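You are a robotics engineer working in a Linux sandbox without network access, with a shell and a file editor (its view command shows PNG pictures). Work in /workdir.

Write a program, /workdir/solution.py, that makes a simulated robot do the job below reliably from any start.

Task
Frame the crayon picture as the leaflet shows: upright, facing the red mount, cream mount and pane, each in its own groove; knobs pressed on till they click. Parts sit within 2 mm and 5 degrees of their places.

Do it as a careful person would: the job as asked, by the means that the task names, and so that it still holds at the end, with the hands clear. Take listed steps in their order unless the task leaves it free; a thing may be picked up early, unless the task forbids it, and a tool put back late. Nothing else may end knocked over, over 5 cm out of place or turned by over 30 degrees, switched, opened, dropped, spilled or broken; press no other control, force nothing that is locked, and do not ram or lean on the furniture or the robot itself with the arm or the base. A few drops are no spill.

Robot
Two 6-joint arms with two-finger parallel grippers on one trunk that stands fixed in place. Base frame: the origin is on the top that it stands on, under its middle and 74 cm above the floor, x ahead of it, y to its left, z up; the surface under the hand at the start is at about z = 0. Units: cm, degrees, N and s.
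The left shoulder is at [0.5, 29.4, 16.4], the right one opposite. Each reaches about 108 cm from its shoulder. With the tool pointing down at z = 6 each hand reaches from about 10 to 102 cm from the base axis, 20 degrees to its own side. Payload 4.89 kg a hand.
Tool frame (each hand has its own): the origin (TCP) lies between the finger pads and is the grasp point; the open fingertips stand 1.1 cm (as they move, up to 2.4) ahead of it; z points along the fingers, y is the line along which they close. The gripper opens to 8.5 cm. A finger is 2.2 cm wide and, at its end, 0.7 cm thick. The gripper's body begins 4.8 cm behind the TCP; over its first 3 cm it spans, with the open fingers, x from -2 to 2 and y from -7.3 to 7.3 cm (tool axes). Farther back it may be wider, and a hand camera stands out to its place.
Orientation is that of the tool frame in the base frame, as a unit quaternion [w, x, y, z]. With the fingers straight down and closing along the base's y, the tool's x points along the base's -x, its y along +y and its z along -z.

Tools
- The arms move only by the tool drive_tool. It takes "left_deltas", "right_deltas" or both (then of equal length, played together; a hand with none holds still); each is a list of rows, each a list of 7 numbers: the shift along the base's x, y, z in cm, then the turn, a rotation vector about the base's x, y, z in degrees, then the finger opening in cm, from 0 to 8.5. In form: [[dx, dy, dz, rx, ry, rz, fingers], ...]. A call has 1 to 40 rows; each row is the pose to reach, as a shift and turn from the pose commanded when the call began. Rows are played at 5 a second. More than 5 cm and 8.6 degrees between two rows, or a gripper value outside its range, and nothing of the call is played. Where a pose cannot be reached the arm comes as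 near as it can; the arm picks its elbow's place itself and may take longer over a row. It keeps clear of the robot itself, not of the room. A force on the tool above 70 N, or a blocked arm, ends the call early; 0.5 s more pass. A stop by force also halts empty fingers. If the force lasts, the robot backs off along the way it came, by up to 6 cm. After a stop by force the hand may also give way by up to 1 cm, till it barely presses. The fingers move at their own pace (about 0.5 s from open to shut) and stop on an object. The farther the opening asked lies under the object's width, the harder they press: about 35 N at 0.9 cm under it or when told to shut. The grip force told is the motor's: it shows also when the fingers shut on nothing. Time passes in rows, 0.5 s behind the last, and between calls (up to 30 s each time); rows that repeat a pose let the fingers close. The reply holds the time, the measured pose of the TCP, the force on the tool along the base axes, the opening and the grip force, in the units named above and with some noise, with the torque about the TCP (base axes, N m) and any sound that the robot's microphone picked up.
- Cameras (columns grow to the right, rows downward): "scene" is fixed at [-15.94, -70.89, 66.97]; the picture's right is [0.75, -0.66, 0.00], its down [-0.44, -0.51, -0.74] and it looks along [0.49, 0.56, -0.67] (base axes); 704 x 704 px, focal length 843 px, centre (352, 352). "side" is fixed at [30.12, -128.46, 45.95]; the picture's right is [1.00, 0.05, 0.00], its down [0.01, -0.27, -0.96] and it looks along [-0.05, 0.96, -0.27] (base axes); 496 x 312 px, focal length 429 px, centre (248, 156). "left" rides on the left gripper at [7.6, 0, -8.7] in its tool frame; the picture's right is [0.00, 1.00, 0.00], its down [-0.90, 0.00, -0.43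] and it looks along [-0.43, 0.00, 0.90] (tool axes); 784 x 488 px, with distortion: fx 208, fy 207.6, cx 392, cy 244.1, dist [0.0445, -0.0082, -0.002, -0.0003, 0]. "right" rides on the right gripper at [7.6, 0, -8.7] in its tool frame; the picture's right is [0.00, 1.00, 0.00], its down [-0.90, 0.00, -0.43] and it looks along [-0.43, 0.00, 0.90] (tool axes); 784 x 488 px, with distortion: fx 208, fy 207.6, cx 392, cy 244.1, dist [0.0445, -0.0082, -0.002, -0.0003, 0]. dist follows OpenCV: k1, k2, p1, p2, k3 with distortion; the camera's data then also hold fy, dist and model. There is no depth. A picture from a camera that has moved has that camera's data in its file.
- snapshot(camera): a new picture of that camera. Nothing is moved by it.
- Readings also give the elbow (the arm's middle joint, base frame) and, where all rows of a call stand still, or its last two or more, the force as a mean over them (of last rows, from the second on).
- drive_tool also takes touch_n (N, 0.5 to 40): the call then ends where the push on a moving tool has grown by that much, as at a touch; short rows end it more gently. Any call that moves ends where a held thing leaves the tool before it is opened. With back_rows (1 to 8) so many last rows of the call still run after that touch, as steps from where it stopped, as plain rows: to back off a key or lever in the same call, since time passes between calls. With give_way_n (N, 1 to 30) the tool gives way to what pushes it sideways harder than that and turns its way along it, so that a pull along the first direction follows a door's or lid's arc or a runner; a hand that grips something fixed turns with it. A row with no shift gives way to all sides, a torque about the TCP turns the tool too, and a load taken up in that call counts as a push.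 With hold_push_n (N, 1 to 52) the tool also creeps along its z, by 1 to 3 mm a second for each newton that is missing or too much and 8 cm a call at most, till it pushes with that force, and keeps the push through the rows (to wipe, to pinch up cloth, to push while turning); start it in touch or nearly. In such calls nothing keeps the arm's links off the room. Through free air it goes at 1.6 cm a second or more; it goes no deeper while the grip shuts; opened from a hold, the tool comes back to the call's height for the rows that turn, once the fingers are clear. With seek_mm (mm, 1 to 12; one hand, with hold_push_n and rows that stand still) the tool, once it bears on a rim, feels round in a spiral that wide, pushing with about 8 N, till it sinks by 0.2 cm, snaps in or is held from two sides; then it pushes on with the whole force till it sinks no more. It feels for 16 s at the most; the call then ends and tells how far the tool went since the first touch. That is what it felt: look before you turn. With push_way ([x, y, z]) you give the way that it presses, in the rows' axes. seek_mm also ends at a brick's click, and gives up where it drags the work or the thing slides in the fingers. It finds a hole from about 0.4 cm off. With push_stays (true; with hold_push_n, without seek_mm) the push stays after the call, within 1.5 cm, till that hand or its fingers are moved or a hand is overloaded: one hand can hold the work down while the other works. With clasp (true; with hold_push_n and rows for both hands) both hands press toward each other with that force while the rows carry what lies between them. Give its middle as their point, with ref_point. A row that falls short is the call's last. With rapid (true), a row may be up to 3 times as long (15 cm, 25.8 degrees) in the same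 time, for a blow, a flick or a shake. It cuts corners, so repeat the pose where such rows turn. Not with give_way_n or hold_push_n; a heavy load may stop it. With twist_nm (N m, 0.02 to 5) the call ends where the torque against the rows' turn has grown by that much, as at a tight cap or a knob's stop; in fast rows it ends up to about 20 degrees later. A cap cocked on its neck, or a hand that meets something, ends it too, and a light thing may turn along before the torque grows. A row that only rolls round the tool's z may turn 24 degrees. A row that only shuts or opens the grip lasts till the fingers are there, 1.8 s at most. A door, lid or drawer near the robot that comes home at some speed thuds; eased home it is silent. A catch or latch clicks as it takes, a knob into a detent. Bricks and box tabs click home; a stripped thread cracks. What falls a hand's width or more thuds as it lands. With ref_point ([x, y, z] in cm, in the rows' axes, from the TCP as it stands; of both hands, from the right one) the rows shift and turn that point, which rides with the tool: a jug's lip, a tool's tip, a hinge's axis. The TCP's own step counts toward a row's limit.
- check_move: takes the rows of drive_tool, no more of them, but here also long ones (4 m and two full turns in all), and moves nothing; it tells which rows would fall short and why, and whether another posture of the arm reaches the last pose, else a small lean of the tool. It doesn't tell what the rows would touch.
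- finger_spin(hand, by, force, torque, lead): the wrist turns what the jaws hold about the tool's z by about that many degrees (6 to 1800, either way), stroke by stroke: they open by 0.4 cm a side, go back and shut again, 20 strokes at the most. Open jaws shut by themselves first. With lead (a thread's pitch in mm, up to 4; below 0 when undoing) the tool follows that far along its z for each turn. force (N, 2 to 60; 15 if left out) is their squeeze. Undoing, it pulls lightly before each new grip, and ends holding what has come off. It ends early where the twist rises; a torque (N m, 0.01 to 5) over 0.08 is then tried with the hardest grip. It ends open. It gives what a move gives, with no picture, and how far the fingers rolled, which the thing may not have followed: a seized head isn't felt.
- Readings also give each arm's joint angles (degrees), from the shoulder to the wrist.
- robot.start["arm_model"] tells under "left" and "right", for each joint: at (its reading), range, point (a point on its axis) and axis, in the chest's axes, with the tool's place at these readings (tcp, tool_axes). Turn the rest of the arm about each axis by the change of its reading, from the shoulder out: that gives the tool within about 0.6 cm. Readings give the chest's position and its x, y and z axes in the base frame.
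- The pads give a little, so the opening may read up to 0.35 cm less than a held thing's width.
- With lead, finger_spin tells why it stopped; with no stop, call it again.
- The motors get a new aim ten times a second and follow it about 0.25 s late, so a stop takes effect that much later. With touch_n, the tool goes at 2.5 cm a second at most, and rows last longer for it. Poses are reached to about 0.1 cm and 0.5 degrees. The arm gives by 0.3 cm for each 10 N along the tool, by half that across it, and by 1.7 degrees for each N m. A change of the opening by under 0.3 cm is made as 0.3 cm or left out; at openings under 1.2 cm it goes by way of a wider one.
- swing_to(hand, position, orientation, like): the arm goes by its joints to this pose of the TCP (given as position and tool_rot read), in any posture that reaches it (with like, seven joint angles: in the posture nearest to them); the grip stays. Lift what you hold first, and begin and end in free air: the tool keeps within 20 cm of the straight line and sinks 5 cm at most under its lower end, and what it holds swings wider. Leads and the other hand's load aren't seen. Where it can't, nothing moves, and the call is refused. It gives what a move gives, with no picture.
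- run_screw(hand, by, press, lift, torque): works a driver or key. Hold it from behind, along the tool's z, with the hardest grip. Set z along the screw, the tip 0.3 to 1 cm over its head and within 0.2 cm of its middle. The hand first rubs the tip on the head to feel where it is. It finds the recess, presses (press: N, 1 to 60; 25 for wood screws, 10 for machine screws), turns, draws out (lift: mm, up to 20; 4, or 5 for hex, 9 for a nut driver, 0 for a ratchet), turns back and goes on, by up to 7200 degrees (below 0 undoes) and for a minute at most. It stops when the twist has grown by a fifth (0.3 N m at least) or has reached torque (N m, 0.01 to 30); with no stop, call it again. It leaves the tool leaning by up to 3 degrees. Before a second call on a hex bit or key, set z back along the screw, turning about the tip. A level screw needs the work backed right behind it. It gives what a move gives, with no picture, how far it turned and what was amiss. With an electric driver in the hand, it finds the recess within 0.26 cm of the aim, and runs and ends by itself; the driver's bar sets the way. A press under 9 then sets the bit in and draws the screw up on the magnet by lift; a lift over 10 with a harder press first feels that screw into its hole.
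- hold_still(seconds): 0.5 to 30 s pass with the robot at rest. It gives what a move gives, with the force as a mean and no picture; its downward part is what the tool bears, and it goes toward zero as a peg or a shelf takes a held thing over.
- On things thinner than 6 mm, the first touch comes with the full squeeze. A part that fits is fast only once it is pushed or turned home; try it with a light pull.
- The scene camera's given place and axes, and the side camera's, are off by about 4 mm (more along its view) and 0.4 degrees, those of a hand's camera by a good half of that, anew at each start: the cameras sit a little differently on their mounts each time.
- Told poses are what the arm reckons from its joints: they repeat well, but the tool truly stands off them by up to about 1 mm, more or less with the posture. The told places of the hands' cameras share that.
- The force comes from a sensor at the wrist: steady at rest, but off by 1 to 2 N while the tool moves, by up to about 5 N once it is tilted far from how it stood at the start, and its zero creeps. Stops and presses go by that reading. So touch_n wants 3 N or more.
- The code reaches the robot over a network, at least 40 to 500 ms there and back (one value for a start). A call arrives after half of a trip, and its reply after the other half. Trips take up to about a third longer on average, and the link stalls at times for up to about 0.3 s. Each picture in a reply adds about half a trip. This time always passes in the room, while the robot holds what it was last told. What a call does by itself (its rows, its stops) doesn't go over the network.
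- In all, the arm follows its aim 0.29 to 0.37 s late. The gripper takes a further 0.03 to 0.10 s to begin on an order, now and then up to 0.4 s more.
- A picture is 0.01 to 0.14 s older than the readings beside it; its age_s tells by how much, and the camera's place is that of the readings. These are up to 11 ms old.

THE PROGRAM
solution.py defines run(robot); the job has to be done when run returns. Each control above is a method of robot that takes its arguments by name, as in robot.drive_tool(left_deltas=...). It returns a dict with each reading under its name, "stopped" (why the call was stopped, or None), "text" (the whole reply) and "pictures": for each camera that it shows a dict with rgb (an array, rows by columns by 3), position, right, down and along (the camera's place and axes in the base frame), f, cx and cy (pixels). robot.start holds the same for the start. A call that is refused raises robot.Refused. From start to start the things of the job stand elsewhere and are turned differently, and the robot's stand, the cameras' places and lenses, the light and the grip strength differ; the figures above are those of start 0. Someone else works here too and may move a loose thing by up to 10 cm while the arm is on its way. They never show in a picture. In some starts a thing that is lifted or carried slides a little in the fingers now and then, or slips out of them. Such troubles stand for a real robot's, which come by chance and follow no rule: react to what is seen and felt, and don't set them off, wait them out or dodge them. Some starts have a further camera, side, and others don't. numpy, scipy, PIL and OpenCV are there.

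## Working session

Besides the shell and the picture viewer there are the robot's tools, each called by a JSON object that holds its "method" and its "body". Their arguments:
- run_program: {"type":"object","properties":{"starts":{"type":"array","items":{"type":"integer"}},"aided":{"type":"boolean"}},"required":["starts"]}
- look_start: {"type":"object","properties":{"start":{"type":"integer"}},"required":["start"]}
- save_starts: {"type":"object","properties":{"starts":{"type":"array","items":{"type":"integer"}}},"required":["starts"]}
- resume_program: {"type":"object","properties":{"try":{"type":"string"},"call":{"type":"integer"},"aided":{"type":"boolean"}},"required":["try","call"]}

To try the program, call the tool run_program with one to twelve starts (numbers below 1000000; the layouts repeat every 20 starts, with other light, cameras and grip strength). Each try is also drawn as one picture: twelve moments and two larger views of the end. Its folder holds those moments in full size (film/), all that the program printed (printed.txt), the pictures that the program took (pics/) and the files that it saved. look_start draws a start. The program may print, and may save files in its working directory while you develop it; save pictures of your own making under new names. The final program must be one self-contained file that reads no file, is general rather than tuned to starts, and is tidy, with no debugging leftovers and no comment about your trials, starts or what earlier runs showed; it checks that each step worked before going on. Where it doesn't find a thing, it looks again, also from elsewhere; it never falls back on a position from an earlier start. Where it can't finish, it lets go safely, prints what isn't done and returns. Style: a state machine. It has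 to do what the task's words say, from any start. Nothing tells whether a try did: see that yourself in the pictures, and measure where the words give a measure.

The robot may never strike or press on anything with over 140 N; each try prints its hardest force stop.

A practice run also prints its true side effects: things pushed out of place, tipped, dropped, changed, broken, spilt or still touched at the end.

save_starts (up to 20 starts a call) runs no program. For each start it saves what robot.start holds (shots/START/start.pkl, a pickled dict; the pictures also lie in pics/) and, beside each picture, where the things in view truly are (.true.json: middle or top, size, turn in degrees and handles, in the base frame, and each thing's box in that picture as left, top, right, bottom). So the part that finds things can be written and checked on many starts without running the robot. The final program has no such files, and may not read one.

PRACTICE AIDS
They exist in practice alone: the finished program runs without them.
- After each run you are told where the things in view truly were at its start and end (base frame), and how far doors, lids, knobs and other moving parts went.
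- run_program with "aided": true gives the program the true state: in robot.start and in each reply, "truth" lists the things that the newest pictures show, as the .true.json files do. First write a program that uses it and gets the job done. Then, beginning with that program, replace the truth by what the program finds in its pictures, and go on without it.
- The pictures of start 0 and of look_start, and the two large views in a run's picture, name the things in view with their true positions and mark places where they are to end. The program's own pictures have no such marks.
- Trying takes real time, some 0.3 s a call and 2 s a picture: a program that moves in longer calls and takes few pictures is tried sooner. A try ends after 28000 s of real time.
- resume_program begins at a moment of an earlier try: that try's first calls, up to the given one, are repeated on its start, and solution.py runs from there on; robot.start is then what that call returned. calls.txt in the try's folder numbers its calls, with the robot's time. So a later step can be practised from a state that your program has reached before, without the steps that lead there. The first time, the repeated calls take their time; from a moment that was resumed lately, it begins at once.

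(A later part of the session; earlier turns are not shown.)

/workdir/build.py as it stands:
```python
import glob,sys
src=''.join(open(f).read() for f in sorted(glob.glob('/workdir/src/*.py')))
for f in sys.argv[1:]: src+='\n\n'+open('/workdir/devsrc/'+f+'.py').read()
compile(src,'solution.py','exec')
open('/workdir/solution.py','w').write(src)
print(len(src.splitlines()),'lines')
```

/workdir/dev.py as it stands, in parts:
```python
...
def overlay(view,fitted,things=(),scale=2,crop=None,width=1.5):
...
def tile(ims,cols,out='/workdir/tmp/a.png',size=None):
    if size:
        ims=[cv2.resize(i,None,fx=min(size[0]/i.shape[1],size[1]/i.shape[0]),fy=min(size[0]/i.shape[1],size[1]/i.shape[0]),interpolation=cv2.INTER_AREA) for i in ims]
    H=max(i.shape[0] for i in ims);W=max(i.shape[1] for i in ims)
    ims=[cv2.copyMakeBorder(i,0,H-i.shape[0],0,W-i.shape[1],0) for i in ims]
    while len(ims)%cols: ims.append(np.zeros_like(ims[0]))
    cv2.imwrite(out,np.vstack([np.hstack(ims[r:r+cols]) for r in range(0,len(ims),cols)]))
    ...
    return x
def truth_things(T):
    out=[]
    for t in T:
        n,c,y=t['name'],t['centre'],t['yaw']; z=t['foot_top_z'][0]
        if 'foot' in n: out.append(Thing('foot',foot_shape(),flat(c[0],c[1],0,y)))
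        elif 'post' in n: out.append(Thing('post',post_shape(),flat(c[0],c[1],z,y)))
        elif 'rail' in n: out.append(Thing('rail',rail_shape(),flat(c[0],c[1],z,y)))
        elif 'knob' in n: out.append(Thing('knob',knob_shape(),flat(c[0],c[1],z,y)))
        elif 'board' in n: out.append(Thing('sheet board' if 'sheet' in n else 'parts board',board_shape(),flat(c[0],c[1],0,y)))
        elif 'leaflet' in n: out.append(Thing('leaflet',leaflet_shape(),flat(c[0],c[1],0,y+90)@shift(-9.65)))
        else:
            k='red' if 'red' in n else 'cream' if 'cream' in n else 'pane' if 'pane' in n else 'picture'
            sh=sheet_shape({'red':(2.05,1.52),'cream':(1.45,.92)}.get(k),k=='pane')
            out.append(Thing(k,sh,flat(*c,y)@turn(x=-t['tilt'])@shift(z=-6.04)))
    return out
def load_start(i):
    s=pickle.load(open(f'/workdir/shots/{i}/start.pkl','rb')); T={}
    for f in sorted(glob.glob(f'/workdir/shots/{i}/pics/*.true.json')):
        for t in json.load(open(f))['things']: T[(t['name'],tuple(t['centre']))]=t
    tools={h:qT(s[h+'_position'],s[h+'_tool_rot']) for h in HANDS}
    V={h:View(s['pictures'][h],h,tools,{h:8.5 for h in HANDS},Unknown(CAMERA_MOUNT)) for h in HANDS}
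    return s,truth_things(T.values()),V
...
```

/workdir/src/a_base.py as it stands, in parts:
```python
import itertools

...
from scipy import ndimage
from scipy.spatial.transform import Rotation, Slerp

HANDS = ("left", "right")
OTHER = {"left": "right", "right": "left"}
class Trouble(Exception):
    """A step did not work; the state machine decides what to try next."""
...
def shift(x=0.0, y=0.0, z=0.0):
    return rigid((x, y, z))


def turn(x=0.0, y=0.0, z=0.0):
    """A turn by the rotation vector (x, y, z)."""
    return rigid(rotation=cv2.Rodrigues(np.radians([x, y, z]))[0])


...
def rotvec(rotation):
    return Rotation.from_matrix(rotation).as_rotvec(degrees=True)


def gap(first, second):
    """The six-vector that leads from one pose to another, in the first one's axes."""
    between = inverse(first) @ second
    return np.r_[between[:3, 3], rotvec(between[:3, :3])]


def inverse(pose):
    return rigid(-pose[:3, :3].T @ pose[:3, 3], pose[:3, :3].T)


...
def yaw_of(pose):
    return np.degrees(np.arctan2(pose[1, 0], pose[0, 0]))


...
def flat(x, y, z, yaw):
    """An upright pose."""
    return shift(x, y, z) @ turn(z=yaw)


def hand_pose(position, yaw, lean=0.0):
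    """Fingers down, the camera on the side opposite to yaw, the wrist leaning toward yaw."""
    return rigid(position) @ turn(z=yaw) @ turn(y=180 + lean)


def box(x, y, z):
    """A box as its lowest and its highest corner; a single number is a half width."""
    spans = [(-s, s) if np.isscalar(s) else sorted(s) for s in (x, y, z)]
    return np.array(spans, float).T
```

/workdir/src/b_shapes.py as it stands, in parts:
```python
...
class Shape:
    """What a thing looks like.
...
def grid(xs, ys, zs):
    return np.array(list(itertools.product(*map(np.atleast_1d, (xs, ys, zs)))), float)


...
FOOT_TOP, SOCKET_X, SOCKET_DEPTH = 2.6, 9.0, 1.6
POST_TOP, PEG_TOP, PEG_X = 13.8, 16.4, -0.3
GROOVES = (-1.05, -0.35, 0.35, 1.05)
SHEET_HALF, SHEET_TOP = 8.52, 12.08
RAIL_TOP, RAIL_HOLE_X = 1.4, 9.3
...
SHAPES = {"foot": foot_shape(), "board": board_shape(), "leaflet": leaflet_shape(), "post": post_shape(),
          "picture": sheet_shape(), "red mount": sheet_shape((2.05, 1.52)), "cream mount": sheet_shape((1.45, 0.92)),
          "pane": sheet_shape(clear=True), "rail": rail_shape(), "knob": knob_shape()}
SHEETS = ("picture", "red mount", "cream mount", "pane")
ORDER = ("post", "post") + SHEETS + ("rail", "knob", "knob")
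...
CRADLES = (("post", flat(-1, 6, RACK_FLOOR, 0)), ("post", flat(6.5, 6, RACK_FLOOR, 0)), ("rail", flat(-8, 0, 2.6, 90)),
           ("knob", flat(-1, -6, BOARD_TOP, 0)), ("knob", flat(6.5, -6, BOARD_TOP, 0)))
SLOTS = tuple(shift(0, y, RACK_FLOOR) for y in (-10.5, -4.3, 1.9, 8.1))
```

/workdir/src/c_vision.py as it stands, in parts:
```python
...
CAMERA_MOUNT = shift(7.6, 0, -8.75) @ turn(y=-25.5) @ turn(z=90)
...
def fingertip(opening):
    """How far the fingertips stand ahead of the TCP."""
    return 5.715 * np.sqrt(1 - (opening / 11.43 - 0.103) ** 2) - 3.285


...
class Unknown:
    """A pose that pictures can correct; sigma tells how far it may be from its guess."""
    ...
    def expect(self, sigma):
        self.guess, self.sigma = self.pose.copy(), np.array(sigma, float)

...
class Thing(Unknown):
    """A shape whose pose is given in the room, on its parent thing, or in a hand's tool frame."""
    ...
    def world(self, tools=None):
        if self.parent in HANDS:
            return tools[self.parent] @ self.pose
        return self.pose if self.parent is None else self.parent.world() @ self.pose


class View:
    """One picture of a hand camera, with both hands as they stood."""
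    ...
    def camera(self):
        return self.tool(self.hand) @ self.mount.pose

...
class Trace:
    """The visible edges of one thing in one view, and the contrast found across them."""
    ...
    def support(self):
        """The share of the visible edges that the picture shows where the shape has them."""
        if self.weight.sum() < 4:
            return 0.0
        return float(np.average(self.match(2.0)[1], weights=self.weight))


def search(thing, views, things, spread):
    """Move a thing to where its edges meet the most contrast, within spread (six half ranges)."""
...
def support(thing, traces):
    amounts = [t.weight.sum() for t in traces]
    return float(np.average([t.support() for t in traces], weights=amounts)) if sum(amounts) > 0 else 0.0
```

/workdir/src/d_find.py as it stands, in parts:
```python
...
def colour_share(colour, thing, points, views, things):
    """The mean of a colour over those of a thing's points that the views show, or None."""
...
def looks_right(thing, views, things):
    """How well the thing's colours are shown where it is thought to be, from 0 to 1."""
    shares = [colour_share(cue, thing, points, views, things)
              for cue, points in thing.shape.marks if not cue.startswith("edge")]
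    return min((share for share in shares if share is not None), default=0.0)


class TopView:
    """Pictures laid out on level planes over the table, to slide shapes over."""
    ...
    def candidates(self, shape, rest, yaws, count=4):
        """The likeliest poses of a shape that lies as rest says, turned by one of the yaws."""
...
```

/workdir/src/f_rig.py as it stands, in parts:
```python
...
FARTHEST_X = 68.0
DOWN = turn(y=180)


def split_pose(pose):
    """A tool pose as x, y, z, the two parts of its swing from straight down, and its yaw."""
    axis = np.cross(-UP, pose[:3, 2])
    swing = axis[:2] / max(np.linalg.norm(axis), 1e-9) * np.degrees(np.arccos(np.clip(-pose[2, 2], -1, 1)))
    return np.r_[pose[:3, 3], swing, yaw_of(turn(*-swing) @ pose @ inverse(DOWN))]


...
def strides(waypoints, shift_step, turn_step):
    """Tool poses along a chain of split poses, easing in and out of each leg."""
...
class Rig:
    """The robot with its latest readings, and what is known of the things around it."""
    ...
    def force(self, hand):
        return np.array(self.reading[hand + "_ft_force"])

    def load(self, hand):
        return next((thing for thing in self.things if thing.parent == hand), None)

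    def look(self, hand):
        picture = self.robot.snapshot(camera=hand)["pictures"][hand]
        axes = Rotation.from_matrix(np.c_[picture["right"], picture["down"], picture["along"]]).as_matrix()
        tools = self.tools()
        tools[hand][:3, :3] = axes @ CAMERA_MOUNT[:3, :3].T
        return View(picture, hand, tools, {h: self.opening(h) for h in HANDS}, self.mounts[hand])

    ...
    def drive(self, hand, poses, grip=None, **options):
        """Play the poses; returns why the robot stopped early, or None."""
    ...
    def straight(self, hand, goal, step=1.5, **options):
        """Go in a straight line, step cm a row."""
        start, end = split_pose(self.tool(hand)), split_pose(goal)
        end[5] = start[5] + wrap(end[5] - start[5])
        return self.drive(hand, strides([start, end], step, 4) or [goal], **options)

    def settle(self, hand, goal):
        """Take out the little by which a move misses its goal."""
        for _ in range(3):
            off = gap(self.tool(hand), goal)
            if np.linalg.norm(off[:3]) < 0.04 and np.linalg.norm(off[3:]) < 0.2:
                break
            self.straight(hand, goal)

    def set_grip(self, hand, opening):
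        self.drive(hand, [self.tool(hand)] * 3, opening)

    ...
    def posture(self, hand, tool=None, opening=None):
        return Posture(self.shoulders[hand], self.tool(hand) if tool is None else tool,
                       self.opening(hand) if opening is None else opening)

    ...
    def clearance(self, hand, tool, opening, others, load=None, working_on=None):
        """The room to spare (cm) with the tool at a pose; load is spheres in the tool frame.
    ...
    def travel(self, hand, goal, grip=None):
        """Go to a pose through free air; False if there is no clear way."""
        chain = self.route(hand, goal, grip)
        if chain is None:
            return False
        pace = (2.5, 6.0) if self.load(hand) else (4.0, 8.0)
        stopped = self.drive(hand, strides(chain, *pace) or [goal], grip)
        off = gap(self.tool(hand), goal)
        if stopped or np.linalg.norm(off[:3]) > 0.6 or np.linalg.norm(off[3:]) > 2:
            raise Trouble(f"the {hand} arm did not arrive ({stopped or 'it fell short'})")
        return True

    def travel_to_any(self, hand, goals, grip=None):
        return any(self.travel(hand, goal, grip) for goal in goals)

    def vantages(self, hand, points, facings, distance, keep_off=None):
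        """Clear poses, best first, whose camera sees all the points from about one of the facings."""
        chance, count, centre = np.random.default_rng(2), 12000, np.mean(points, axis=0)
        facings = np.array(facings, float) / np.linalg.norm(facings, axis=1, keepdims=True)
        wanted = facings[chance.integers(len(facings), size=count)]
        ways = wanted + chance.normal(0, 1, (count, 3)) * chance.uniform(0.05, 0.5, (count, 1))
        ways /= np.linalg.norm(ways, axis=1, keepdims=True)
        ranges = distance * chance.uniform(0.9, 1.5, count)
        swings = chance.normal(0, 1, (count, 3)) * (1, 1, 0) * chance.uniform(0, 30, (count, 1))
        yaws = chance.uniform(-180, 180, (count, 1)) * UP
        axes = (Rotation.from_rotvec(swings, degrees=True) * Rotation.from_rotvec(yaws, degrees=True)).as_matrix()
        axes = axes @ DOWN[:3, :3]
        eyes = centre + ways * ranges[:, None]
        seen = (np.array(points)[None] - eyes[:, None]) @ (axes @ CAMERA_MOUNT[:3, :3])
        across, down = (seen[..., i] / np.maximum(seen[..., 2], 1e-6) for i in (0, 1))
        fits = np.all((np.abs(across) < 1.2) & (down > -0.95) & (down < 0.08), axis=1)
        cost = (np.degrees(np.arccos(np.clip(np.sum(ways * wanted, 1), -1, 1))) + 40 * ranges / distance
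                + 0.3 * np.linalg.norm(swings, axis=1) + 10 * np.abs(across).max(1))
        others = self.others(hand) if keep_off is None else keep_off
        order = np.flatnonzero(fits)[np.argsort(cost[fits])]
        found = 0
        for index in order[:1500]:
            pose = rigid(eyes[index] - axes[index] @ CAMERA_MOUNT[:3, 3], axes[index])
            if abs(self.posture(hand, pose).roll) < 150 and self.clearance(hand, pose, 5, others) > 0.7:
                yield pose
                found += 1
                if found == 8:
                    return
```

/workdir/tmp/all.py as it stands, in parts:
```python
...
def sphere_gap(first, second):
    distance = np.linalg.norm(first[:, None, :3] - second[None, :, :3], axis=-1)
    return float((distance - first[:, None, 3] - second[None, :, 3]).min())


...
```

View /workdir/tmp/a.png

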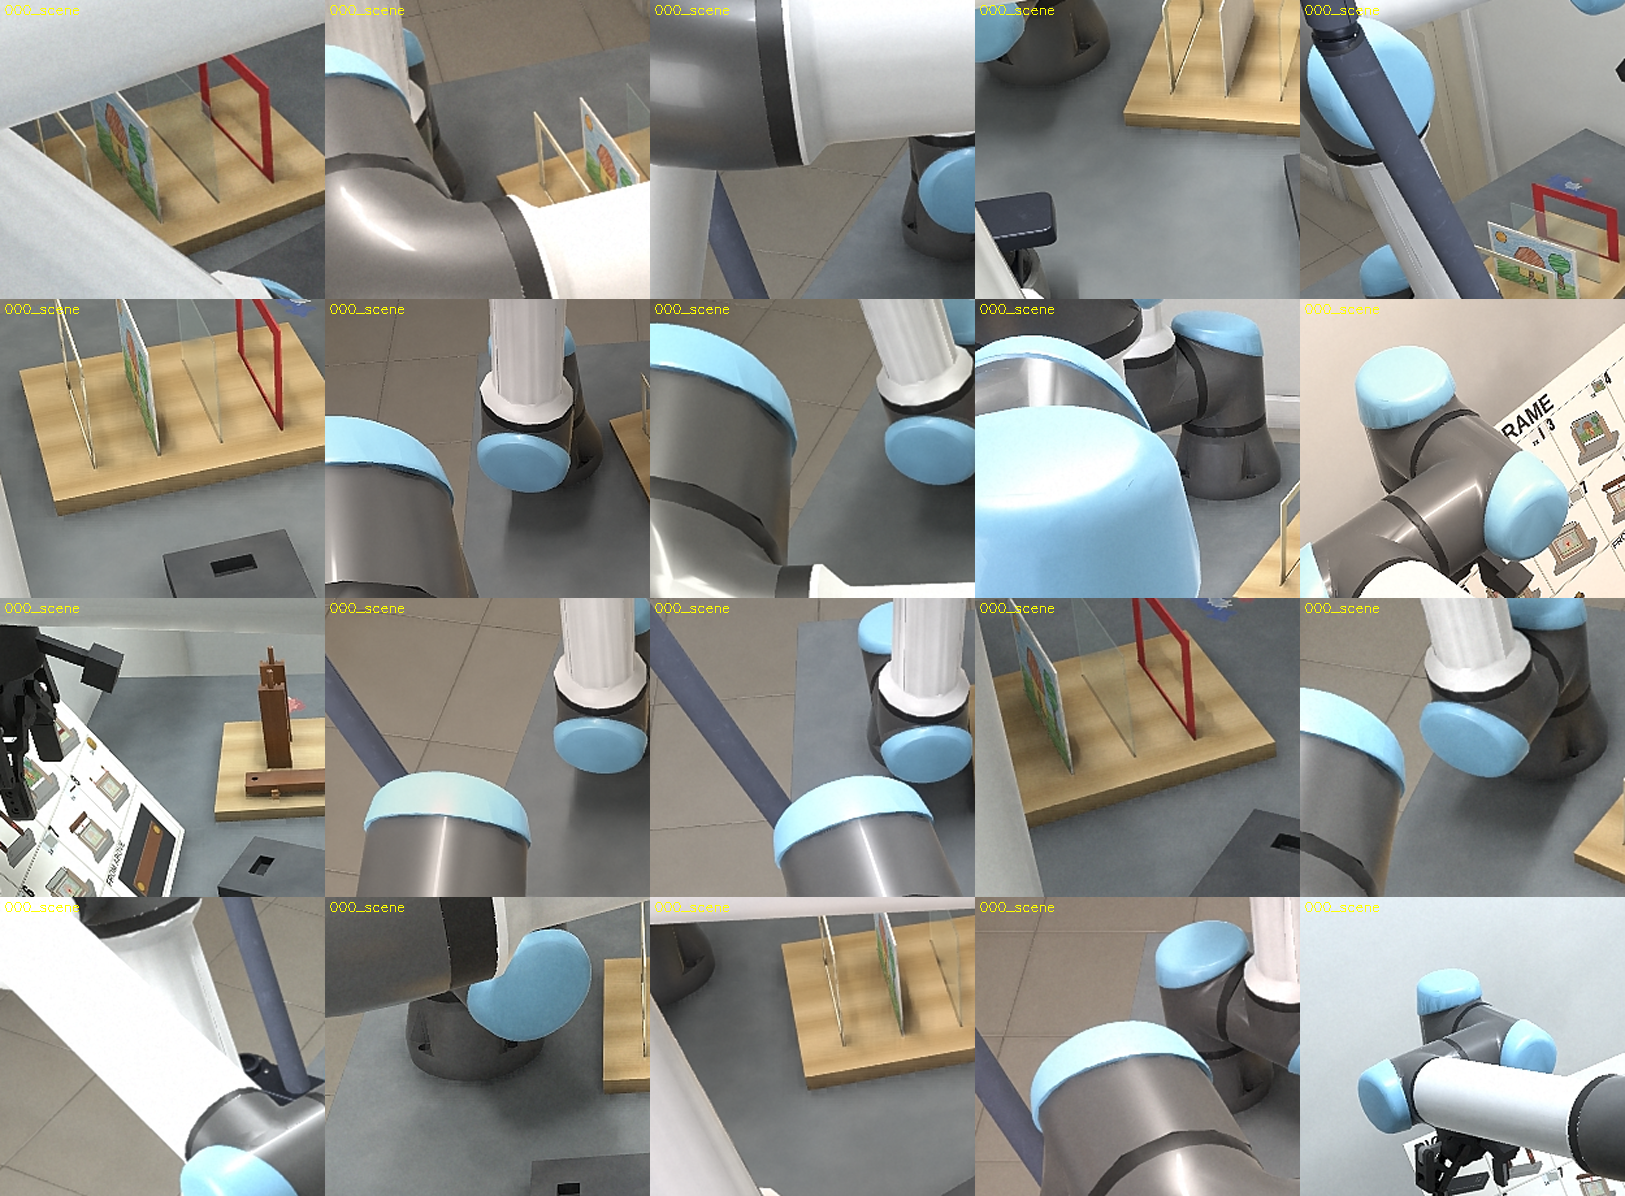

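```bash
cd /workdir; python3 - <<'E'
p='src/f_rig.py'; s=open(p).read()
s=s.replace('''    def set_grip(self, hand, opening):
''','''    def lower(self, hand, depth, step, force):
        """Go straight down, step cm a row; True if a touch of that force ended the move."""
        count = int(np.ceil(max(depth, 0.01) / step))
        poses = [shift(z=-depth * (row + 1) / count) @ self.tool(hand) for row in range(count)]
        return self.drive(hand, poses, touch_n=force) is not None

    def lift(self, hand, height, step=1.0, **options):
        return self.straight(hand, shift(z=height) @ self.tool(hand), step, **options)

    def set_grip(self, hand, opening):
''')
s=s.replace('''    def vantages(self''','''    def park(self, hand, keep_off=()):
        """Take a hand out of the way, and off the other arm's postures that are to come."""
        side = np.sign(self.shoulders[hand][1])
        others = np.vstack([self.others(hand)] + [posture.spheres for posture in keep_off])
        poses = [hand_pose((x, side * y, z), 0) for x, y, z in PARKING]
        poses = [pose for pose in poses if self.clearance(hand, pose, 8.5, None) > 0]
        poses.sort(key=lambda pose: -min(sphere_gap(self.posture(hand, pose).spheres, others), 9))
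        if not self.travel_to_any(hand, poses):
            raise Trouble(f"the {hand} arm has no clear way aside")

    def vantages(self''')
s=s.replace('''DOWN = turn(y=180)
''','''DOWN = turn(y=180)
PARKING = ((46, 33, 40), (52, 38, 42), (54, 46, 44), (44, 52, 42), (40, 28, 46), (30, 62, 42))
''')
s=s.replace('''        pace = (2.5, 6.0) if self.load(hand) else (4.0, 8.0)
        stopped = self.drive(hand, strides(chain, *pace) or [goal], grip)
''','''        pace = (2.5, 6.0) if self.load(hand) else (4.0, 8.0)
        stopped = self.drive(hand, strides(chain, *pace) or [goal], grip)
''')
open(p,'w').write(s)
E
cat > src/g_scout.py <<'E'


# --------------------------------------------------------------------------
# Keeping track of the things
# --------------------------------------------------------------------------

LEVEL = np.array([1, 1, 0, 0, 0, 0.0])
TURNED = np.array([0, 0, 0, 0, 0, 1.0])
POSTURE_ERROR = np.array([0.08, 0.08, 0.08, 0.1, 0.1, 0.1])
OVERVIEWS = (((42, 32, 38, 0), (38, 8, 38, 0)), ((36, 24, 42, 0), (46, 14, 36, -40)), ((48, 34, 44, 25), (32, 4, 42, 0)))


class Lost(Trouble):
    """A thing is not where it was last seen."""

    def __init__(self, thing):
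        super().__init__(f"the {thing.name} is not where it was")
        self.thing = thing


def face_points(heights, half=6.0):
    return grid(np.linspace(-half, half, 9), 0, heights)


class Scout:
    """Looks for the things with the hands' cameras."""

    def __init__(self, rig):
        self.rig, self.rounds = rig, 0

    def overview(self):
        """Pictures of the whole table, from other places each time."""
        rig, views = self.rig, []
        for hand in HANDS:
            if not rig.things:
                rig.lift(hand, max(38 - rig.tool(hand)[2, 3], 0), 4)
            rig.park(hand)
        for hand, side in zip(HANDS, (1, -1)):
            for x, y, z, yaw in OVERVIEWS[self.rounds % len(OVERVIEWS)]:
                rig.travel(hand, hand_pose((x, side * y, z), side * yaw))
                views.append(rig.look(hand))
                views[-1].offset.expect(POSTURE_ERROR)
            rig.park(hand)
        self.rounds += 1
        return views

    def look_at(self, hand, points, facings, distance):
        """A list with a picture of the points from about one of the facings, if the hand can get there."""
        if not self.rig.travel_to_any(hand, self.rig.vantages(hand, points, facings, distance)):
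            return []
        view = self.rig.look(hand)
        view.offset.expect(POSTURE_ERROR)
        return [view]

    def fit(self, thing, views, sigma, spread):
        """Fit a thing near its pose; returns how well the pictures bear it out, from 0 to 1."""
        search(thing, views, self.rig.things, spread)
        thing.expect(sigma)
        return refine([thing], views, self.rig.things)[0] * min(2 * looks_right(thing, views, self.rig.things), 1)

    def track(self, thing, views, sigma, spread, least=0.4):
        """Bring a thing's pose up to date."""
        before = thing.pose
        if self.fit(thing, views, sigma, spread) < least:
            thing.pose = before
            raise Lost(thing)

    def sightings(self, name, top, yaws, count, rest=np.eye(4)):
        """Things of one shape anywhere on the table, as pairs of a score and the thing, best first."""
        found = [Thing(name, pose) for pose in top.candidates(SHAPES[name], rest, yaws, count)]
        scores = [self.fit(thing, top.views, LEVEL + 3 * TURNED, LEVEL + 4 * TURNED) for thing in found]
        return sorted(((s, t) for s, t in zip(scores, found) if s > 0.42), key=lambda pair: -pair[0])

    def survey(self):
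        """Find the foot, the leaflet and the two boards with what they bear."""
        self.rig.things = []
        top = TopView(self.overview())
        found = {name: self.sightings(name, top, np.arange(*span, 3), count) for name, span, count in
                 (("foot", (0, 180), 3), ("leaflet", (-45, 46), 2), ("board", (0, 180), 6))}
        for name, sightings in found.items():
            if not sightings:
                raise Trouble(f"no {name} is to be seen")
        boards = [(score, Thing("board", board.pose @ turn(z=yaw))) for score, board in found["board"] for yaw in (0, 180)]

        def cradled(board):
            return [Thing(name, pose, board) for name, pose in CRADLES]

        def slotted(board):
            return [Thing("pane", pose, board) for pose in SLOTS]

        def parts_score(score, board):
            return score * np.mean([looks_right(part, top.views, []) for part in cradled(board)])

        def sheets_score(score, board):
            for sheet in (sheets := slotted(board)):
                sheet.expect((0.2, 0.1, 0, 3, 0, 0))
            return score * np.mean(refine(sheets, top.views, []))

        parts_board = max(boards, key=lambda pair: parts_score(*pair))[1]
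        boards = [pair for pair in boards if np.linalg.norm(gap(pair[1].pose, parts_board.pose)[:3]) > 22]
        if not boards:
            raise Trouble("only one board is to be seen")
        sheet_board = max(boards, key=lambda pair: sheets_score(*pair))[1]
        self.rig.things = [found["foot"][0][1], found["leaflet"][0][1], parts_board, sheet_board,
                           *cradled(parts_board), *slotted(sheet_board)]

    def calibrate(self, hand, foot):
        """Find how a camera sits on its hand, from pictures of the foot at several turns and heights."""
        rig, views = self.rig, []
        side = np.sign(rig.shoulders[hand][1])
        rig.park(OTHER[hand], [rig.posture(hand, hand_pose(foot.pose[:3, 3] + (0, 0, 20), 0))])
        for yaw, height in ((80, 22), (0, 12), (-90, 24), (-160, 14)):
            goals = [hand_pose((*foot.pose[:2, 3], height + rise), side * yaw) @ shift(x=-4) for rise in (0, 4, 8, 13)]
            if rig.travel_to_any(hand, goals):
                views.append(rig.look(hand))
        if len(views) < 3:
            raise Trouble("the foot cannot be looked at from enough sides")
        for view in views:
            view.offset.expect(POSTURE_ERROR / 2)
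        mount = rig.mounts[hand]
        mount.pose = CAMERA_MOUNT
        mount.expect((0.3, 0.3, 0.3, 0.4, 0.4, 0.4))
        fitted = [thing for thing in rig.things if thing.name in ("foot", "board")]
        for thing in fitted:
            thing.expect((0.5, 0.5, 0.03, 0, 0, 1))
        refine(fitted, views, rig.things, (4, 3, 2, 1.2, 0.8))
        mount.expect(np.zeros(6))
        if min(Trace(view, foot, rig.things, 6).support() for view in views) < 0.4:
            raise Lost(foot)

    def name_sheets(self, sheets):
        """Tell the four sheets apart by their looks, and give each the picture's facing."""
        rig, board, views = self.rig, sheets[0].parent, []
        hand = "left" if board.pose[1, 3] > 0 else "right"
        corners = carry(board.pose, grid((-8.5, 8.5), (-10.5, 8.1), 12))
        for side in (1, -1):
            views += self.look_at(hand, corners, [board.pose[:3, :3] @ (0, side, 1.1)], 24)
        if not views:
            raise Trouble("the sheets cannot be looked at")
        self.track(board, views, 0.5 * LEVEL + TURNED, LEVEL + 2 * TURNED)
        for sheet in sheets:
            self.track(sheet, views, (0.2, 0.1, 0.04, 2, 0, 0.5), (0.3, 0.2, 0, 5, 0, 0), least=0.25)

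        def share(colour, sheet, points, seen=views):
            return colour_share(colour, sheet, points, seen, []) or 0.0

        def drawing(sheet, side):
            """Sky on the upper part of one face; a face that is not seen counts as neither way."""
            seen = [v for v in views if side * inverse(v.seen(sheet))[1, 3] > 4]
            return share("sky", sheet, face_points((9.5, 10.2, 10.9)), seen) if seen else 0.2

        def framed(sheet):
            window = Thing("cream mount", sheet.pose, board)
            window.shape = Shape(window.shape.lines)
            return support(window, [Trace(view, window, [], 6) for view in views])

        scores = [(1 - share("wood", s, face_points((3, 4.5, 6))) + max(drawing(s, 1), drawing(s, -1)) - framed(s),
                   3 * share("red", s, face_points(11.4)), 2 * framed(s), 0) for s in sheets]
        names = max(itertools.permutations(range(4)), key=lambda order: sum(s[i] for s, i in zip(scores, order)))
        picture = sheets[names.index(0)]
        facing = 0 if drawing(picture, 1) > drawing(picture, -1) else 180
        for sheet, index in zip(sheets, names):
            sheet.name, sheet.shape, sheet.pose = SHEETS[index], SHAPES[SHEETS[index]], sheet.pose @ turn(z=facing)
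E
cat > src/h_job.py <<'E'


# --------------------------------------------------------------------------
# The job
# --------------------------------------------------------------------------

@dataclass
class Handling:
    """How one kind of part is taken and put in. Heights count from the part's seat."""
    hand: str        # the hand that suits it best
    width: float     # between the finger pads
    hold: float      # height on the part of the fingers' lowest corner
    leans: tuple     # leans of the wrist to choose from
    yaws: tuple      # turns of the part, or of the hand on it, that come to the same
    stops: tuple     # heights at which the aim is checked, the last just short of the opening
    entry: float     # height at which it enters its opening
    push: float      # force that takes it home
    play: tuple      # how far it may sit from where the hand meant to have it


POST = Handling("right", 3.6, 10.6, (0, 10, 20), (0, 180), (3.4, 2.0), SOCKET_DEPTH, 15, (0.15, 0.03, 0.08, 0.2, 1, 0.4))
SHEET = Handling("left", 0.2, SHEET_TOP - 1.4, (0, 10, 20, 28, 35, 42), (0, 180), (16.2, 12.7),
                 POST_TOP - SOCKET_DEPTH, 4, (0.4, 0.03, 0.2, 0.5, 1.5, 0.5))
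RAIL = Handling("right", 3.6, 0.0, (0, 10, 20), (0, 180), (4.4, 3.0), PEG_TOP - POST_TOP, 12, (0.2, 0.03, 0.1, 0.4, 1, 0.4))
KNOB = Handling("right", 2.2, 0.25, (0, 10, 20), tuple(range(0, 360, 30)), (3.0, 1.6), PEG_TOP - POST_TOP - RAIL_TOP, 36,
                (0.12, 0.04, 0.08, 0, 0, 0))
HANDLING = {"post": POST, "rail": RAIL, "knob": KNOB, **dict.fromkeys(SHEETS, SHEET)}

FOOT_SIGMA, FOOT_SPREAD = (0.3, 0.3, 0.08, 0.05, 0.05, 0.7), (0.7, 0.7, 0, 0, 0, 2)
SEATED_SIGMA = (0.05, 0.05, 0.03, 0.15, 0.15, 0.5)
MOST_TROUBLES = 7


class State(Enum):
    SURVEY, CALIBRATE, IDENTIFY, PLAN, APPROACH, GRASP, CARRY, ALIGN, INSERT, RELEASE, VERIFY, RECOVER, \
        INSPECT, RETIRE, DONE = range(15)


def grasp_pose(handling, lean):
    """The tool's pose on a part, closing along the part's y, with the pads' ends over its middle."""
    tip, angle = fingertip(handling.width), np.radians(lean)
    height = handling.hold + 1.1 * abs(np.sin(angle))
    return hand_pose((0, 0, height), 0, lean) @ shift(z=-tip) @ shift(x=0)


class Job:
    """The state machine: each state is a method that returns the next state."""

    def __init__(self, robot):
        self.rig = Rig(robot)
        self.scout = Scout(self.rig)
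        self.foot = self.part = self.hand = self.grasp_on_part = self.trouble = None
        self.mounted, self.front, self.spin, self.troubles = [], 1, 0, 0

    def run(self):
        state = State.SURVEY
        while state is not State.DONE:
            try:
                state = getattr(self, state.name.lower())()
            except (Trouble, self.rig.robot.Refused) as trouble:
                print(f"{state.name.lower()}: {trouble}")
                self.trouble, state = trouble, State.DONE if state is State.RETIRE else State.RECOVER

    # Where the parts belong

    def seat(self, index, spin, front):
        """The pose on the foot of the part with that place in the order."""
        name = ORDER[index]
        if name == "post":
            return turn(z=180 * index) @ shift(-SOCKET_X, 0, FOOT_TOP - SOCKET_DEPTH)
        first, second = (post.pose for post in self.mounted[:2])
        if name == "knob":
            peg = carry((first, second)[index % 2], (PEG_X, 0, POST_TOP + RAIL_TOP))
            return flat(*peg, spin)
        x, y, z = (PEG_X, 0, POST_TOP) if name == "rail" else (0.4, front * GROOVES[SHEETS.index(name)], POST_TOP)
        start, end = carry(first, (x, y, z)), carry(second, (x, -y, z))
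        middle, yaw = (start + end) / 2, np.degrees(np.arctan2(*(end - start)[1::-1]))
        return flat(*middle[:2], middle[2] if name == "rail" else FOOT_TOP, yaw + spin)

    def tool_over_seat(self, height):
        """The tool's pose that has the held part at a height over its seat."""
        seat = self.foot.pose @ self.seat(len(self.mounted), self.spin, self.front)
        return shift(z=height) @ seat @ inverse(self.part.pose)

    def height(self):
        """How far the held part is over its seat."""
        return self.rig.tool(self.hand)[2, 3] - self.tool_over_seat(0)[2, 3]

    def handling(self):
        return HANDLING[self.part.name]

    def release_height(self):
        """A sheet is let go above its neighbour, which leaves no room for a finger."""
        return SHEET_TOP - SHEET.hold + 0.2 if self.part.name in SHEETS[1:] else 0.0

    # Finding everything

    def survey(self):
        self.scout.survey()
        self.foot = self.rig.things[0]
        return State.CALIBRATE

    def calibrate(self):
        for hand in HANDS[::-1]:
            self.scout.calibrate(hand, self.foot)
        return State.IDENTIFY

    def identify(self):
        self.rig.park("right")
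        self.scout.name_sheets([thing for thing in self.rig.things if thing.name in SHEETS])
        return State.PLAN

    # Taking a part

    def plan(self):
        """Choose the next part, and a grasp that is clear both where it lies and where it goes."""
        rig, index = self.rig, len(self.mounted)
        if index == len(ORDER):
            return State.INSPECT
        name, handling = ORDER[index], HANDLING[ORDER[index]]
        spins = {"post": (0,), "knob": handling.yaws}.get(name, (0, 180))
        toward_robot = 0 if self.foot.pose[0, 1] < 0 else 180
        usual = toward_robot if name == "picture" else 0 if self.front > 0 else 180
        parts = [thing for thing in rig.things if thing.name == name and thing not in self.mounted]
        leans = sorted({sign * lean for lean in handling.leans for sign in (1, -1)})

        def spare(hand, tool, part, rises):
            rooms = [rig.clearance(hand, shift(z=rise) @ tool, handling.width + 2.4, None, working_on=part) for rise in rises]
            return min(rooms) if abs(rig.posture(hand, tool).roll) < 165 else -99

        options = []
        for hand, part, yaw, lean in itertools.product(HANDS, parts, handling.yaws, leans):
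            cost = 30 * (hand != handling.hand) + abs(lean) + 4 * (lean < 0) + 3 * (name == "post" and yaw == 0)
            if options and cost > min(option[0] for option in options):
                continue
            grasp = turn(z=yaw) @ grasp_pose(handling, lean)
            room = spare(hand, part.world() @ grasp, part, (0, 5))
            for spin in spins if room > 0 else ():
                front = (1 if spin == 0 else -1) if name == "picture" else self.front
                tool = self.foot.pose @ self.seat(index, spin, front) @ grasp
                least = min(room, spare(hand, tool, part, (0, handling.stops[0])), 1.5)
                rolls = sum(abs(rig.posture(hand, pose).roll) for pose in (part.world() @ grasp, tool))
                if least > 0:
                    total = cost + 6 * (1.5 - least) + rolls / 60 + 12 * (name in SHEETS and spin != usual)
                    options.append((total, hand, part, grasp, spin, front))
        if not options:
            raise Trouble(f"there is no clear grasp for the {name}")
        _, self.hand, self.part, self.grasp_on_part, self.spin, self.front = min(options, key=lambda option: option[0])
        if name == "knob":
            own_turn = turn(z=split_pose(self.grasp_on_part)[5])
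            self.part.pose, self.grasp_on_part = self.part.pose @ own_turn, inverse(own_turn) @ self.grasp_on_part
            self.spin += yaw_of(own_turn)
        return State.APPROACH

    def approach(self):
        """Come down around the part, looking at it on the way."""
        rig, hand, part, handling = self.rig, self.hand, self.part, self.handling()
        seat = self.foot.pose @ self.seat(len(self.mounted), self.spin, self.front)
        rig.park(OTHER[hand], [rig.posture(hand, pose @ self.grasp_on_part) for pose in (part.world(), seat)])
        over = max(box[1, 2] for box in part.shape.bulk) - handling.hold + 2.0
        if not rig.travel(hand, shift(z=over) @ part.world() @ self.grasp_on_part, handling.width + 2.4):
            raise Trouble(f"there is no clear way to the {part.name}")
        views = [rig.look(hand)]
        if part.parent:
            self.scout.track(part.parent, views, 0.5 * LEVEL + TURNED, LEVEL + 2 * TURNED)
        sigma, spread = {"post": ((0.2, 0.2, 0.05, 0.3, 0.3, 2), (0.5, 0.5, 0, 0, 0, 5)),
                         "rail": ((0.3, 0.2, 0.05, 0, 0.1, 1), (0.8, 0.5, 0, 0, 0, 3)),
                         "knob": ((0.3, 0.3, 0.03, 0, 0, 0), (0.8, 0.8, 0, 0, 0, 0))
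                         }.get(part.name, ((0.1, 0.1, 0.03, 2, 0, 0.7), (0, 0.3, 0, 4, 0, 1.5)))
        self.scout.track(part, views, sigma, spread, least=0.3)
        rig.straight(hand, shift(z=over) @ part.world() @ self.grasp_on_part)
        if rig.straight(hand, part.world() @ self.grasp_on_part, 0.5, touch_n=5):
            raise Trouble(f"the fingers met something at the {part.name}")
        views[0].offset.expect(POSTURE_ERROR / 3)
        views.append(rig.look(hand))
        part.expect(sigma)
        refine([part], views, rig.things)
        if Trace(views[-1], part, rig.things, 6).support() < 0.25:
            raise Lost(part)
        rig.settle(hand, part.world() @ self.grasp_on_part)
        return State.GRASP

    def grasp(self):
        rig, hand, part = self.rig, self.hand, self.part
        rig.set_grip(hand, max(self.handling().width + 0.5, 1.2))
        rig.set_grip(hand, 0)
        part.pose, part.parent = inverse(self.grasp_on_part), hand
        part.pivot = shift(z=self.handling().hold + 1)
        self.check_hold()
        if rig.lift(hand, 2.0, 0.4, touch_n=15) or rig.lift(hand, 2.5):
            raise Trouble(f"the {part.name} did not come free")
        return State.CARRY

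    def check_hold(self):
        width, opening = self.handling().width, self.rig.opening(self.hand)
        if not width - 0.45 < opening < width + 0.25:
            raise Trouble(f"the fingers do not have the {self.part.name}")

    # Putting it in

    def carry(self):
        """Bring the part over its seat, and the other hand's camera beside it."""
        rig, hand, handling = self.rig, self.hand, self.handling()
        if not rig.travel(hand, self.tool_over_seat(handling.stops[0])):
            raise Trouble(f"there is no clear way for the {self.part.name}")
        self.check_hold()
        seat = self.tool_over_seat(0) @ self.part.pose
        points = {"post": grid(0, 0, (1.6, 9)), "rail": grid((-10.6, 10.6), 0, (0, 4)),
                  "knob": grid(0, 0, (0, 4))}.get(self.part.name, grid((-9, 9), 0, (12, 19)))
        ways = grid((-0.8, 0.8), (-0.6, 0.6), 0.6) if handling is KNOB else grid(0, (-1, 1), 0.7)
        postures = [rig.posture(hand, self.tool_over_seat(height), handling.width + 2.4)
                    for height in np.linspace(0, handling.stops[0] + 3, 4)]
        keep_off = np.vstack([rig.others(OTHER[hand])] + [np.vstack([p.spheres, p.pads]) for p in postures])
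        vantages = rig.vantages(OTHER[hand], carry(seat, points), ways @ seat[:3, :3].T, 20, keep_off)
        rig.travel_to_any(OTHER[hand], vantages)
        return State.ALIGN

    def both_views(self):
        views = [self.rig.look(hand) for hand in (self.hand, OTHER[self.hand])]
        views[1].offset.expect(2 * POSTURE_ERROR)
        return views

    def measure(self):
        """Fit the frame and the held part to a picture of each camera."""
        rig, part, views = self.rig, self.part, self.both_views()
        self.scout.track(self.foot, views, FOOT_SIGMA, FOOT_SPREAD)
        play = np.array(self.handling().play)
        self.scout.track(part, views, play, 5 * play * (1, 0, 1, 0, 1, 0), least=0.3)
        near = [thing for thing in self.mounted if thing.name not in SHEETS]
        for thing in near:
            thing.expect(SEATED_SIGMA)
        refine([self.foot, part] + near, views, rig.things)

    def align(self):
        """Steer the part onto the line of its seat, closer and closer to its opening."""
        rig, hand = self.rig, self.hand
        self.measure()
        for height in self.handling().stops[1:]:
            rig.straight(hand, self.tool_over_seat(max(self.height(), height)))
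            for _ in range(4):
                if rig.straight(hand, self.tool_over_seat(height), 0.3, touch_n=3):
                    raise Trouble(f"the {self.part.name} touched something on its way down")
                self.check_hold()
                self.measure()
                off = gap(rig.tool(hand) @ self.part.pose, self.tool_over_seat(height) @ self.part.pose)
                if np.linalg.norm(off[:2]) < 0.1 and np.linalg.norm(off[3:]) < 1:
                    break
        rig.settle(hand, self.tool_over_seat(height))
        return State.INSERT

    def insert(self):
        rig, hand, handling = self.rig, self.hand, self.handling()
        light = min(handling.push, 5)
        touched = rig.lower(hand, self.height() - handling.entry + 0.6, 0.08, light)
        if not touched:
            touched = rig.lower(hand, self.height() - self.release_height() - 0.5, 0.3, light)
        if touched and self.height() > handling.entry - 0.35 or touched and handling is SHEET:
            raise Trouble(f"the {self.part.name} did not go in")
        if self.release_height():
            rig.lower(hand, self.height() - self.release_height(), 0.15, light)
        else:
            rig.lower(hand, self.height() + 0.3 + 0.035 * handling.push, 0.08, handling.push)
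        return State.RELEASE

    def release(self):
        rig, hand, part = self.rig, self.hand, self.part
        rig.set_grip(hand, self.handling().width + 1.6)
        part.pose, part.parent = self.seat(len(self.mounted), self.spin, self.front), self.foot
        part.pivot = np.eye(4)
        rig.lift(hand, max(box[1, 2] for box in part.shape.bulk) - self.handling().hold + 3.5)
        return State.VERIFY

    def verify(self):
        rig, part, views = self.rig, self.part, self.both_views()
        self.scout.track(self.foot, views, FOOT_SIGMA, FOOT_SPREAD)
        seat = part.pose
        sigma = np.array([0.15, 0.15, 0.3, 0.5, 0.5, 1]) * ((1, 1, 1, 0, 0, 0) if part.name == "knob" else 1)
        self.scout.track(part, views, sigma, (0, 0, 1.0, 0, 0, 0), least=0.25)
        off = gap(seat, part.pose)
        if np.linalg.norm(off[:3]) > 0.5 or np.linalg.norm(off[3:]) > 4:
            raise Trouble(f"the {part.name} is not in its place")
        self.mounted.append(part)
        self.troubles = 0
        return State.PLAN

    # Trouble, and the end

    def recover(self):
        return State.RETIRE

    def inspect(self):
        return State.RETIRE

    def retire(self):
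        for hand in HANDS:
            self.rig.park(hand)
        return State.DONE


def run(robot):
    Job(robot).run()
E
sed -i 's/^import itertools$/import itertools\nfrom dataclasses import dataclass\nfrom enum import Enum/; s/import Rotation, Slerp/import Rotation/' src/a_base.py
cat > devsrc/log.py <<'E'
import pickle, time as _time, copy as _copy, traceback as _tb
np.set_printoptions(precision=2,suppress=True,linewidth=200)
_L=open('log.txt','w'); _VIEWS=[]; _FITS=[]; _JOB=[None]
def _log(*a):
    t=_JOB[0].rig.reading['time_s'] if _JOB[0] else 0
    print('%6.1f'%t,*a,file=_L,flush=True)
def _six(p): return np.r_[p[:3,3],rotvec(p[:3,:3])]
def _wrap(cls,name,after=None,before=None):
    f=getattr(cls,name)
    def g(self,*a,**k):
        b=before(self,*a,**k) if before else None
        r=f(self,*a,**k)
        if after: after(self,r,b,*a,**k)
        return r
    setattr(cls,name,g)
def _state(name):
    f=getattr(Job,name)
    def g(self):
        _log('==',name.upper(),self.part.name if self.part else '',self.hand or '','call',_N[0],'cpu %.0f'%_time.process_time())
        try: return f(self)
        except Trouble as e: _log('!! TROUBLE',e); raise
    setattr(Job,name,g)
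for _s in State:
    if _s.name!='DONE': _state(_s.name.lower())
def _looked(self,v,b,hand):
    v.id=len(_VIEWS); v.call=_N[0]
    _VIEWS.append(({'png':cv2.imencode('.png',v.rgb.astype(np.uint8))[1],'f':v.focal[0],'fy':v.focal[1],'cx':v.centre[0]+.5,'cy':v.centre[1]+.5,'dist':v.dist},hand,v.tools,v.openings))
_wrap(Rig,'look',_looked)
def _snap(views,things,fitted):
    al=list(things)+[t for t in fitted if t not in things]
    for t in list(al):
        if isinstance(t.parent,Thing) and t.parent not in al: al.append(t.parent)
    return dict(views=[(v.id,v.offset.pose.copy(),v.mount.pose.copy()) for v in views],
        things=[(t.name,t.pose.copy(),al.index(t.parent) if isinstance(t.parent,Thing) else t.parent,t.pivot.copy()) for t in al],fitted=[al.index(t) for t in fitted])
_refine=refine; _QUIET=[False]
def refine(fitted,views,things,*a,**k):
    before=[t.pose.copy() for t in fitted]
    r=_refine(fitted,views,things,*a,**k)
    if things and not _QUIET[0]:
        _FITS.append(_snap(views,things,fitted))
        if len(fitted)>1: _log('  joint#%d'%(len(_FITS)-1),[v.id for v in views],' | '.join('%s %.2f %s'%(t.name,s,gap(b@t.pivot,t.pose@t.pivot)) for t,s,b in zip(fitted,r,before)),'off',_six(views[-1].offset.pose))
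    return r
def _fitted(self,r,b,thing,views,*a,**k):
    if self.rig.things: _log('  fit#%d'%(len(_FITS)-1),thing.name,[v.id for v in views],'%.2f'%r,'moved',gap(b@thing.pivot,thing.pose@thing.pivot))
_wrap(Scout,'fit',_fitted,lambda self,t,*a,**k:t.pose.copy())
def _drove(self,r,b,hand,poses,grip=None,**o):
    tx=self.reading['text']; snd=[l for l in tx.split('\n') if 'sound' in l.lower() or 'microph' in l.lower() or 'heard' in l.lower()]
    if o or r or snd or len(poses)==3 and grip is not None:
        j=_JOB[0]; h='h %.2f'%j.height() if j.part is not None and j.part.parent==hand else ''
        _log('  drive',hand,o,'at',self.tool(hand)[:3,3],h,'F',self.force(hand),'open %.2f'%self.opening(hand),'STOP '+str(r)[:150] if r else '',snd or '')
_wrap(Rig,'drive',_drove)
_wrap(Job,'plan',lambda s,r,b:s.part and _log('  plan',s.hand,s.part.name,'grasp',split_pose(s.grasp_on_part),'spin',s.spin,'front',s.front))
_wrap(Scout,'calibrate',lambda s,r,b,h,f:_log('  mount',h,gap(CAMERA_MOUNT,s.rig.mounts[h].pose),'foot',_six(f.pose)))
_wrap(Scout,'survey',lambda s,r,b:_log('  found',[(t.name,_six(t.pose)[[0,1,5]].round(1).tolist()) for t in s.rig.things[:4]]))
_wrap(Scout,'name_sheets',lambda s,r,b,sh:_log('  sheets',[(t.name,_six(t.pose)[[0,1,5]].round(1).tolist()) for t in sh]))
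_N=[0]
class _Count:
    def __init__(s,r): s.r=r; s.start=r.start; s.Refused=r.Refused; s.T=open('texts.txt','w')
    def __getattr__(s,n):
        f=getattr(s.r,n)
        def g(**k):
            _N[0]+=1; o=f(**k)
            if n!='snapshot': print(_N[0],n,{a:b for a,b in k.items() if 'deltas' not in a},o['text'],file=s.T,flush=True)
            return o
        return g
def run(robot):
    job=_JOB[0]=Job(_Count(robot))
    try: job.run()
    except Exception: _log(_tb.format_exc()); raise
    finally:
        pickle.dump((_VIEWS,_FITS),open('fits.pkl','wb'))
        print('mounted',len(job.mounted))
E
python3 - <<'E'
s=open('/workdir/dev.py').read()
i=s.index('def truth_things'); j=s.index('def load_start')
s=s[:i]+'''def truth_things(T):
    out=[]
    for t in T:
        n,c,y=t['name'],t['centre'],t['yaw']; z=t['foot_top_z'][0]
        if 'foot' in n: out.append(Thing('foot',flat(c[0],c[1],0,y)))
        elif 'post' in n: out.append(Thing('post',flat(c[0],c[1],z,y)))
        elif 'rail' in n: out.append(Thing('rail',flat(c[0],c[1],z,y)))
        elif 'knob' in n: out.append(Thing('knob',flat(c[0],c[1],z,y)))
        elif 'board' in n: out.append(Thing('board',flat(c[0],c[1],0,y)))
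        elif 'leaflet' in n: out.append(Thing('leaflet',flat(c[0],c[1],0,y+90)@shift(-9.65)))
        else:
            k='red mount' if 'red' in n else 'cream mount' if 'cream' in n else 'pane' if 'pane' in n else 'picture'
            out.append(Thing(k,flat(*c,y)@turn(x=-t['tilt'])@shift(z=-6.04)))
    return out
'''+s[j:]
s+='''
class Run:
    def __init__(s,d):
        s.d=d if '/' in d else glob.glob('/workdir/runs/*'+d)[-1]
        s.V,s.F=pickle.load(open(s.d+'/fits.pkl','rb'))
    def view(s,i,off=None,mount=CAMERA_MOUNT):
        p,h,t,o=s.V[i]; p=dict(p); p['rgb']=cv2.imdecode(p['png'],1)
        v=View(p,h,t,o,Unknown(mount)); v.id=i
        if off is not None: v.offset=Unknown(off)
        return v
    def fit(s,k):
        f=s.F[k]; V=[s.view(*v) for v in f['views']]
        T=[Thing(n,p) for n,p,_,_ in f['things']]
        for t,(_,_,par,piv) in zip(T,f['things']): t.parent=T[par] if isinstance(par,int) else par; t.pivot=piv
        return V,T,[T[i] for i in f['fitted']]
    def show(s,ks,scale=2,crop='auto',cols=2,size=(780,490)):
        ims=[]
        for k in ks:
            V,T,Fi=s.fit(k); ims+=[overlay(v,Fi,T,scale,crop) for v in V]
        tile(ims,cols,size=size)
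'''
open('/workdir/dev.py','w').write(s)
E
python3 build.py log; python3 -c "import solution"; rm -f log.txt
```

```text
1493 lines
```

{"method": "run_program", "body": {"starts": [21], "aided": true}}

```text
start 21: the program ran to its end; ended at 86 s after 39 calls; force stops 0; side effects: none; picture: runs/007_start21/film.png
truly, at the start (base frame, cm): slate frame foot middle [31.3, 2.1, 1.3], turned -24.0 degrees; grooved frame post middle [40.8, -33.3, 8.8], turned -95.0 degrees; grooved frame post middle [40.2, -40.8, 8.8], turned -95.0 degrees; frame top rail middle [35.4, -25.9, 3.3], turned -5.0 degrees; mounted crayon picture middle [30.1, 28.8, 6.7], turned -81.0 degrees; red window mount middle [42.4, 30.7, 6.6], turned -81.0 degrees; cream window mount middle [24.0, 27.8, 6.6], turned -81.0 degrees; acrylic pane middle [36.2, 29.7, 6.6], turned -81.0 degrees; brass frame knob middle [28.9, -32.3, 2.7], turned -95.0 degrees; brass frame knob middle [28.2, -39.8, 2.7], turned -95.0 degrees; picture frame leaflet middle [62.6, 1.7, 13.3], turned -91.0 degrees; sheet board middle [34.1, 29.4, 0.9], turned -81.0 degrees; frame parts board middle [34.8, -33.8, 1.6], turned -95.0 degrees
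truly, at the end (base frame, cm): slate frame foot middle [31.3, 2.1, 1.3], turned -24.0 degrees; grooved frame post middle [40.8, -33.3, 8.8], turned -95.0 degrees; grooved frame post middle [40.2, -40.8, 8.8], turned -95.0 degrees; frame top rail middle [35.4, -25.9, 3.3], turned -5.0 degrees; mounted crayon picture middle [30.1, 28.8, 6.7], turned -81.0 degrees; red window mount middle [42.4, 30.7, 6.6], turned -81.0 degrees; cream window mount middle [24.0, 27.8, 6.6], turned -81.0 degrees; acrylic pane middle [36.2, 29.7, 6.6], turned -81.0 degrees; brass frame knob middle [28.9, -32.3, 2.7], turned -95.0 degrees; brass frame knob middle [28.2, -39.8, 2.7], turned -95.0 degrees; frame parts board middle [34.8, -33.8, 1.6], turned -95.0 degrees; sheet board middle [34.1, 29.4, 0.9], turned -81.0 degrees
identify: the pane is not where it was
mounted 0
```

```bash
cd /workdir; cat runs/007_start21/log.txt; python3 - <<'E'
exec(open('dev.py').read())
r=Run('007_start21'); r.show([len(r.F)-1],1,None)
E
```

```text
   0.0 == SURVEY   call 0 cpu 1
  23.9   found [('foot', [31.3, 2.5, 156.3]), ('leaflet', [53.1, 2.1, -1.0]), ('board', [34.7, -33.5, -95.0]), ('board', [34.2, 29.7, -81.5])]
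  23.9 == CALIBRATE   call 14 cpu 9
  47.5   joint#0 [4, 5, 6, 7] foot 0.78 [-0.13  0.33  0.01  0.    0.   -0.01] | board 0.87 [ 0.38  0.01 -0.01  0.    0.    0.09] | board 0.87 [ 0.29 -0.03  0.01  0.    0.   -0.06] off [ 0.01 -0.   -0.   -0.02  0.03  0.  ]
  47.5   mount right [-0.29 -0.14  0.16  0.04 -0.02 -0.02] foot [ 31.28   2.09   0.01   0.     0.   156.31]
  69.1   joint#1 [8, 9, 10, 11] foot 0.83 [-0.03  0.   -0.01  0.    0.    0.  ] | board 0.91 [ 0.01  0.02 -0.01  0.    0.   -0.1 ] | board 0.87 [-0.    0.02  0.02  0.    0.    0.13] off [-0.    0.01  0.01 -0.03 -0.02  0.02]
  69.1   mount left [ 0.02  0.05 -0.21 -0.14 -0.22 -0.11] foot [ 31.31   2.08  -0.     0.     0.   156.31]
  69.1 == IDENTIFY   call 32 cpu 11
  81.6   fit#2 board [12, 13] 0.80 moved [-0.06 -0.09  0.    0.    0.   -0.04]
  81.6   fit#3 pane [12, 13] 0.00 moved [ 0.01 -0.01  0.01 -2.79 -0.   -0.02]
  81.6 !! TROUBLE the pane is not where it was
  81.6 == RECOVER   call 37 cpu 12
  81.6 == RETIRE   call 37 cpu 12
```

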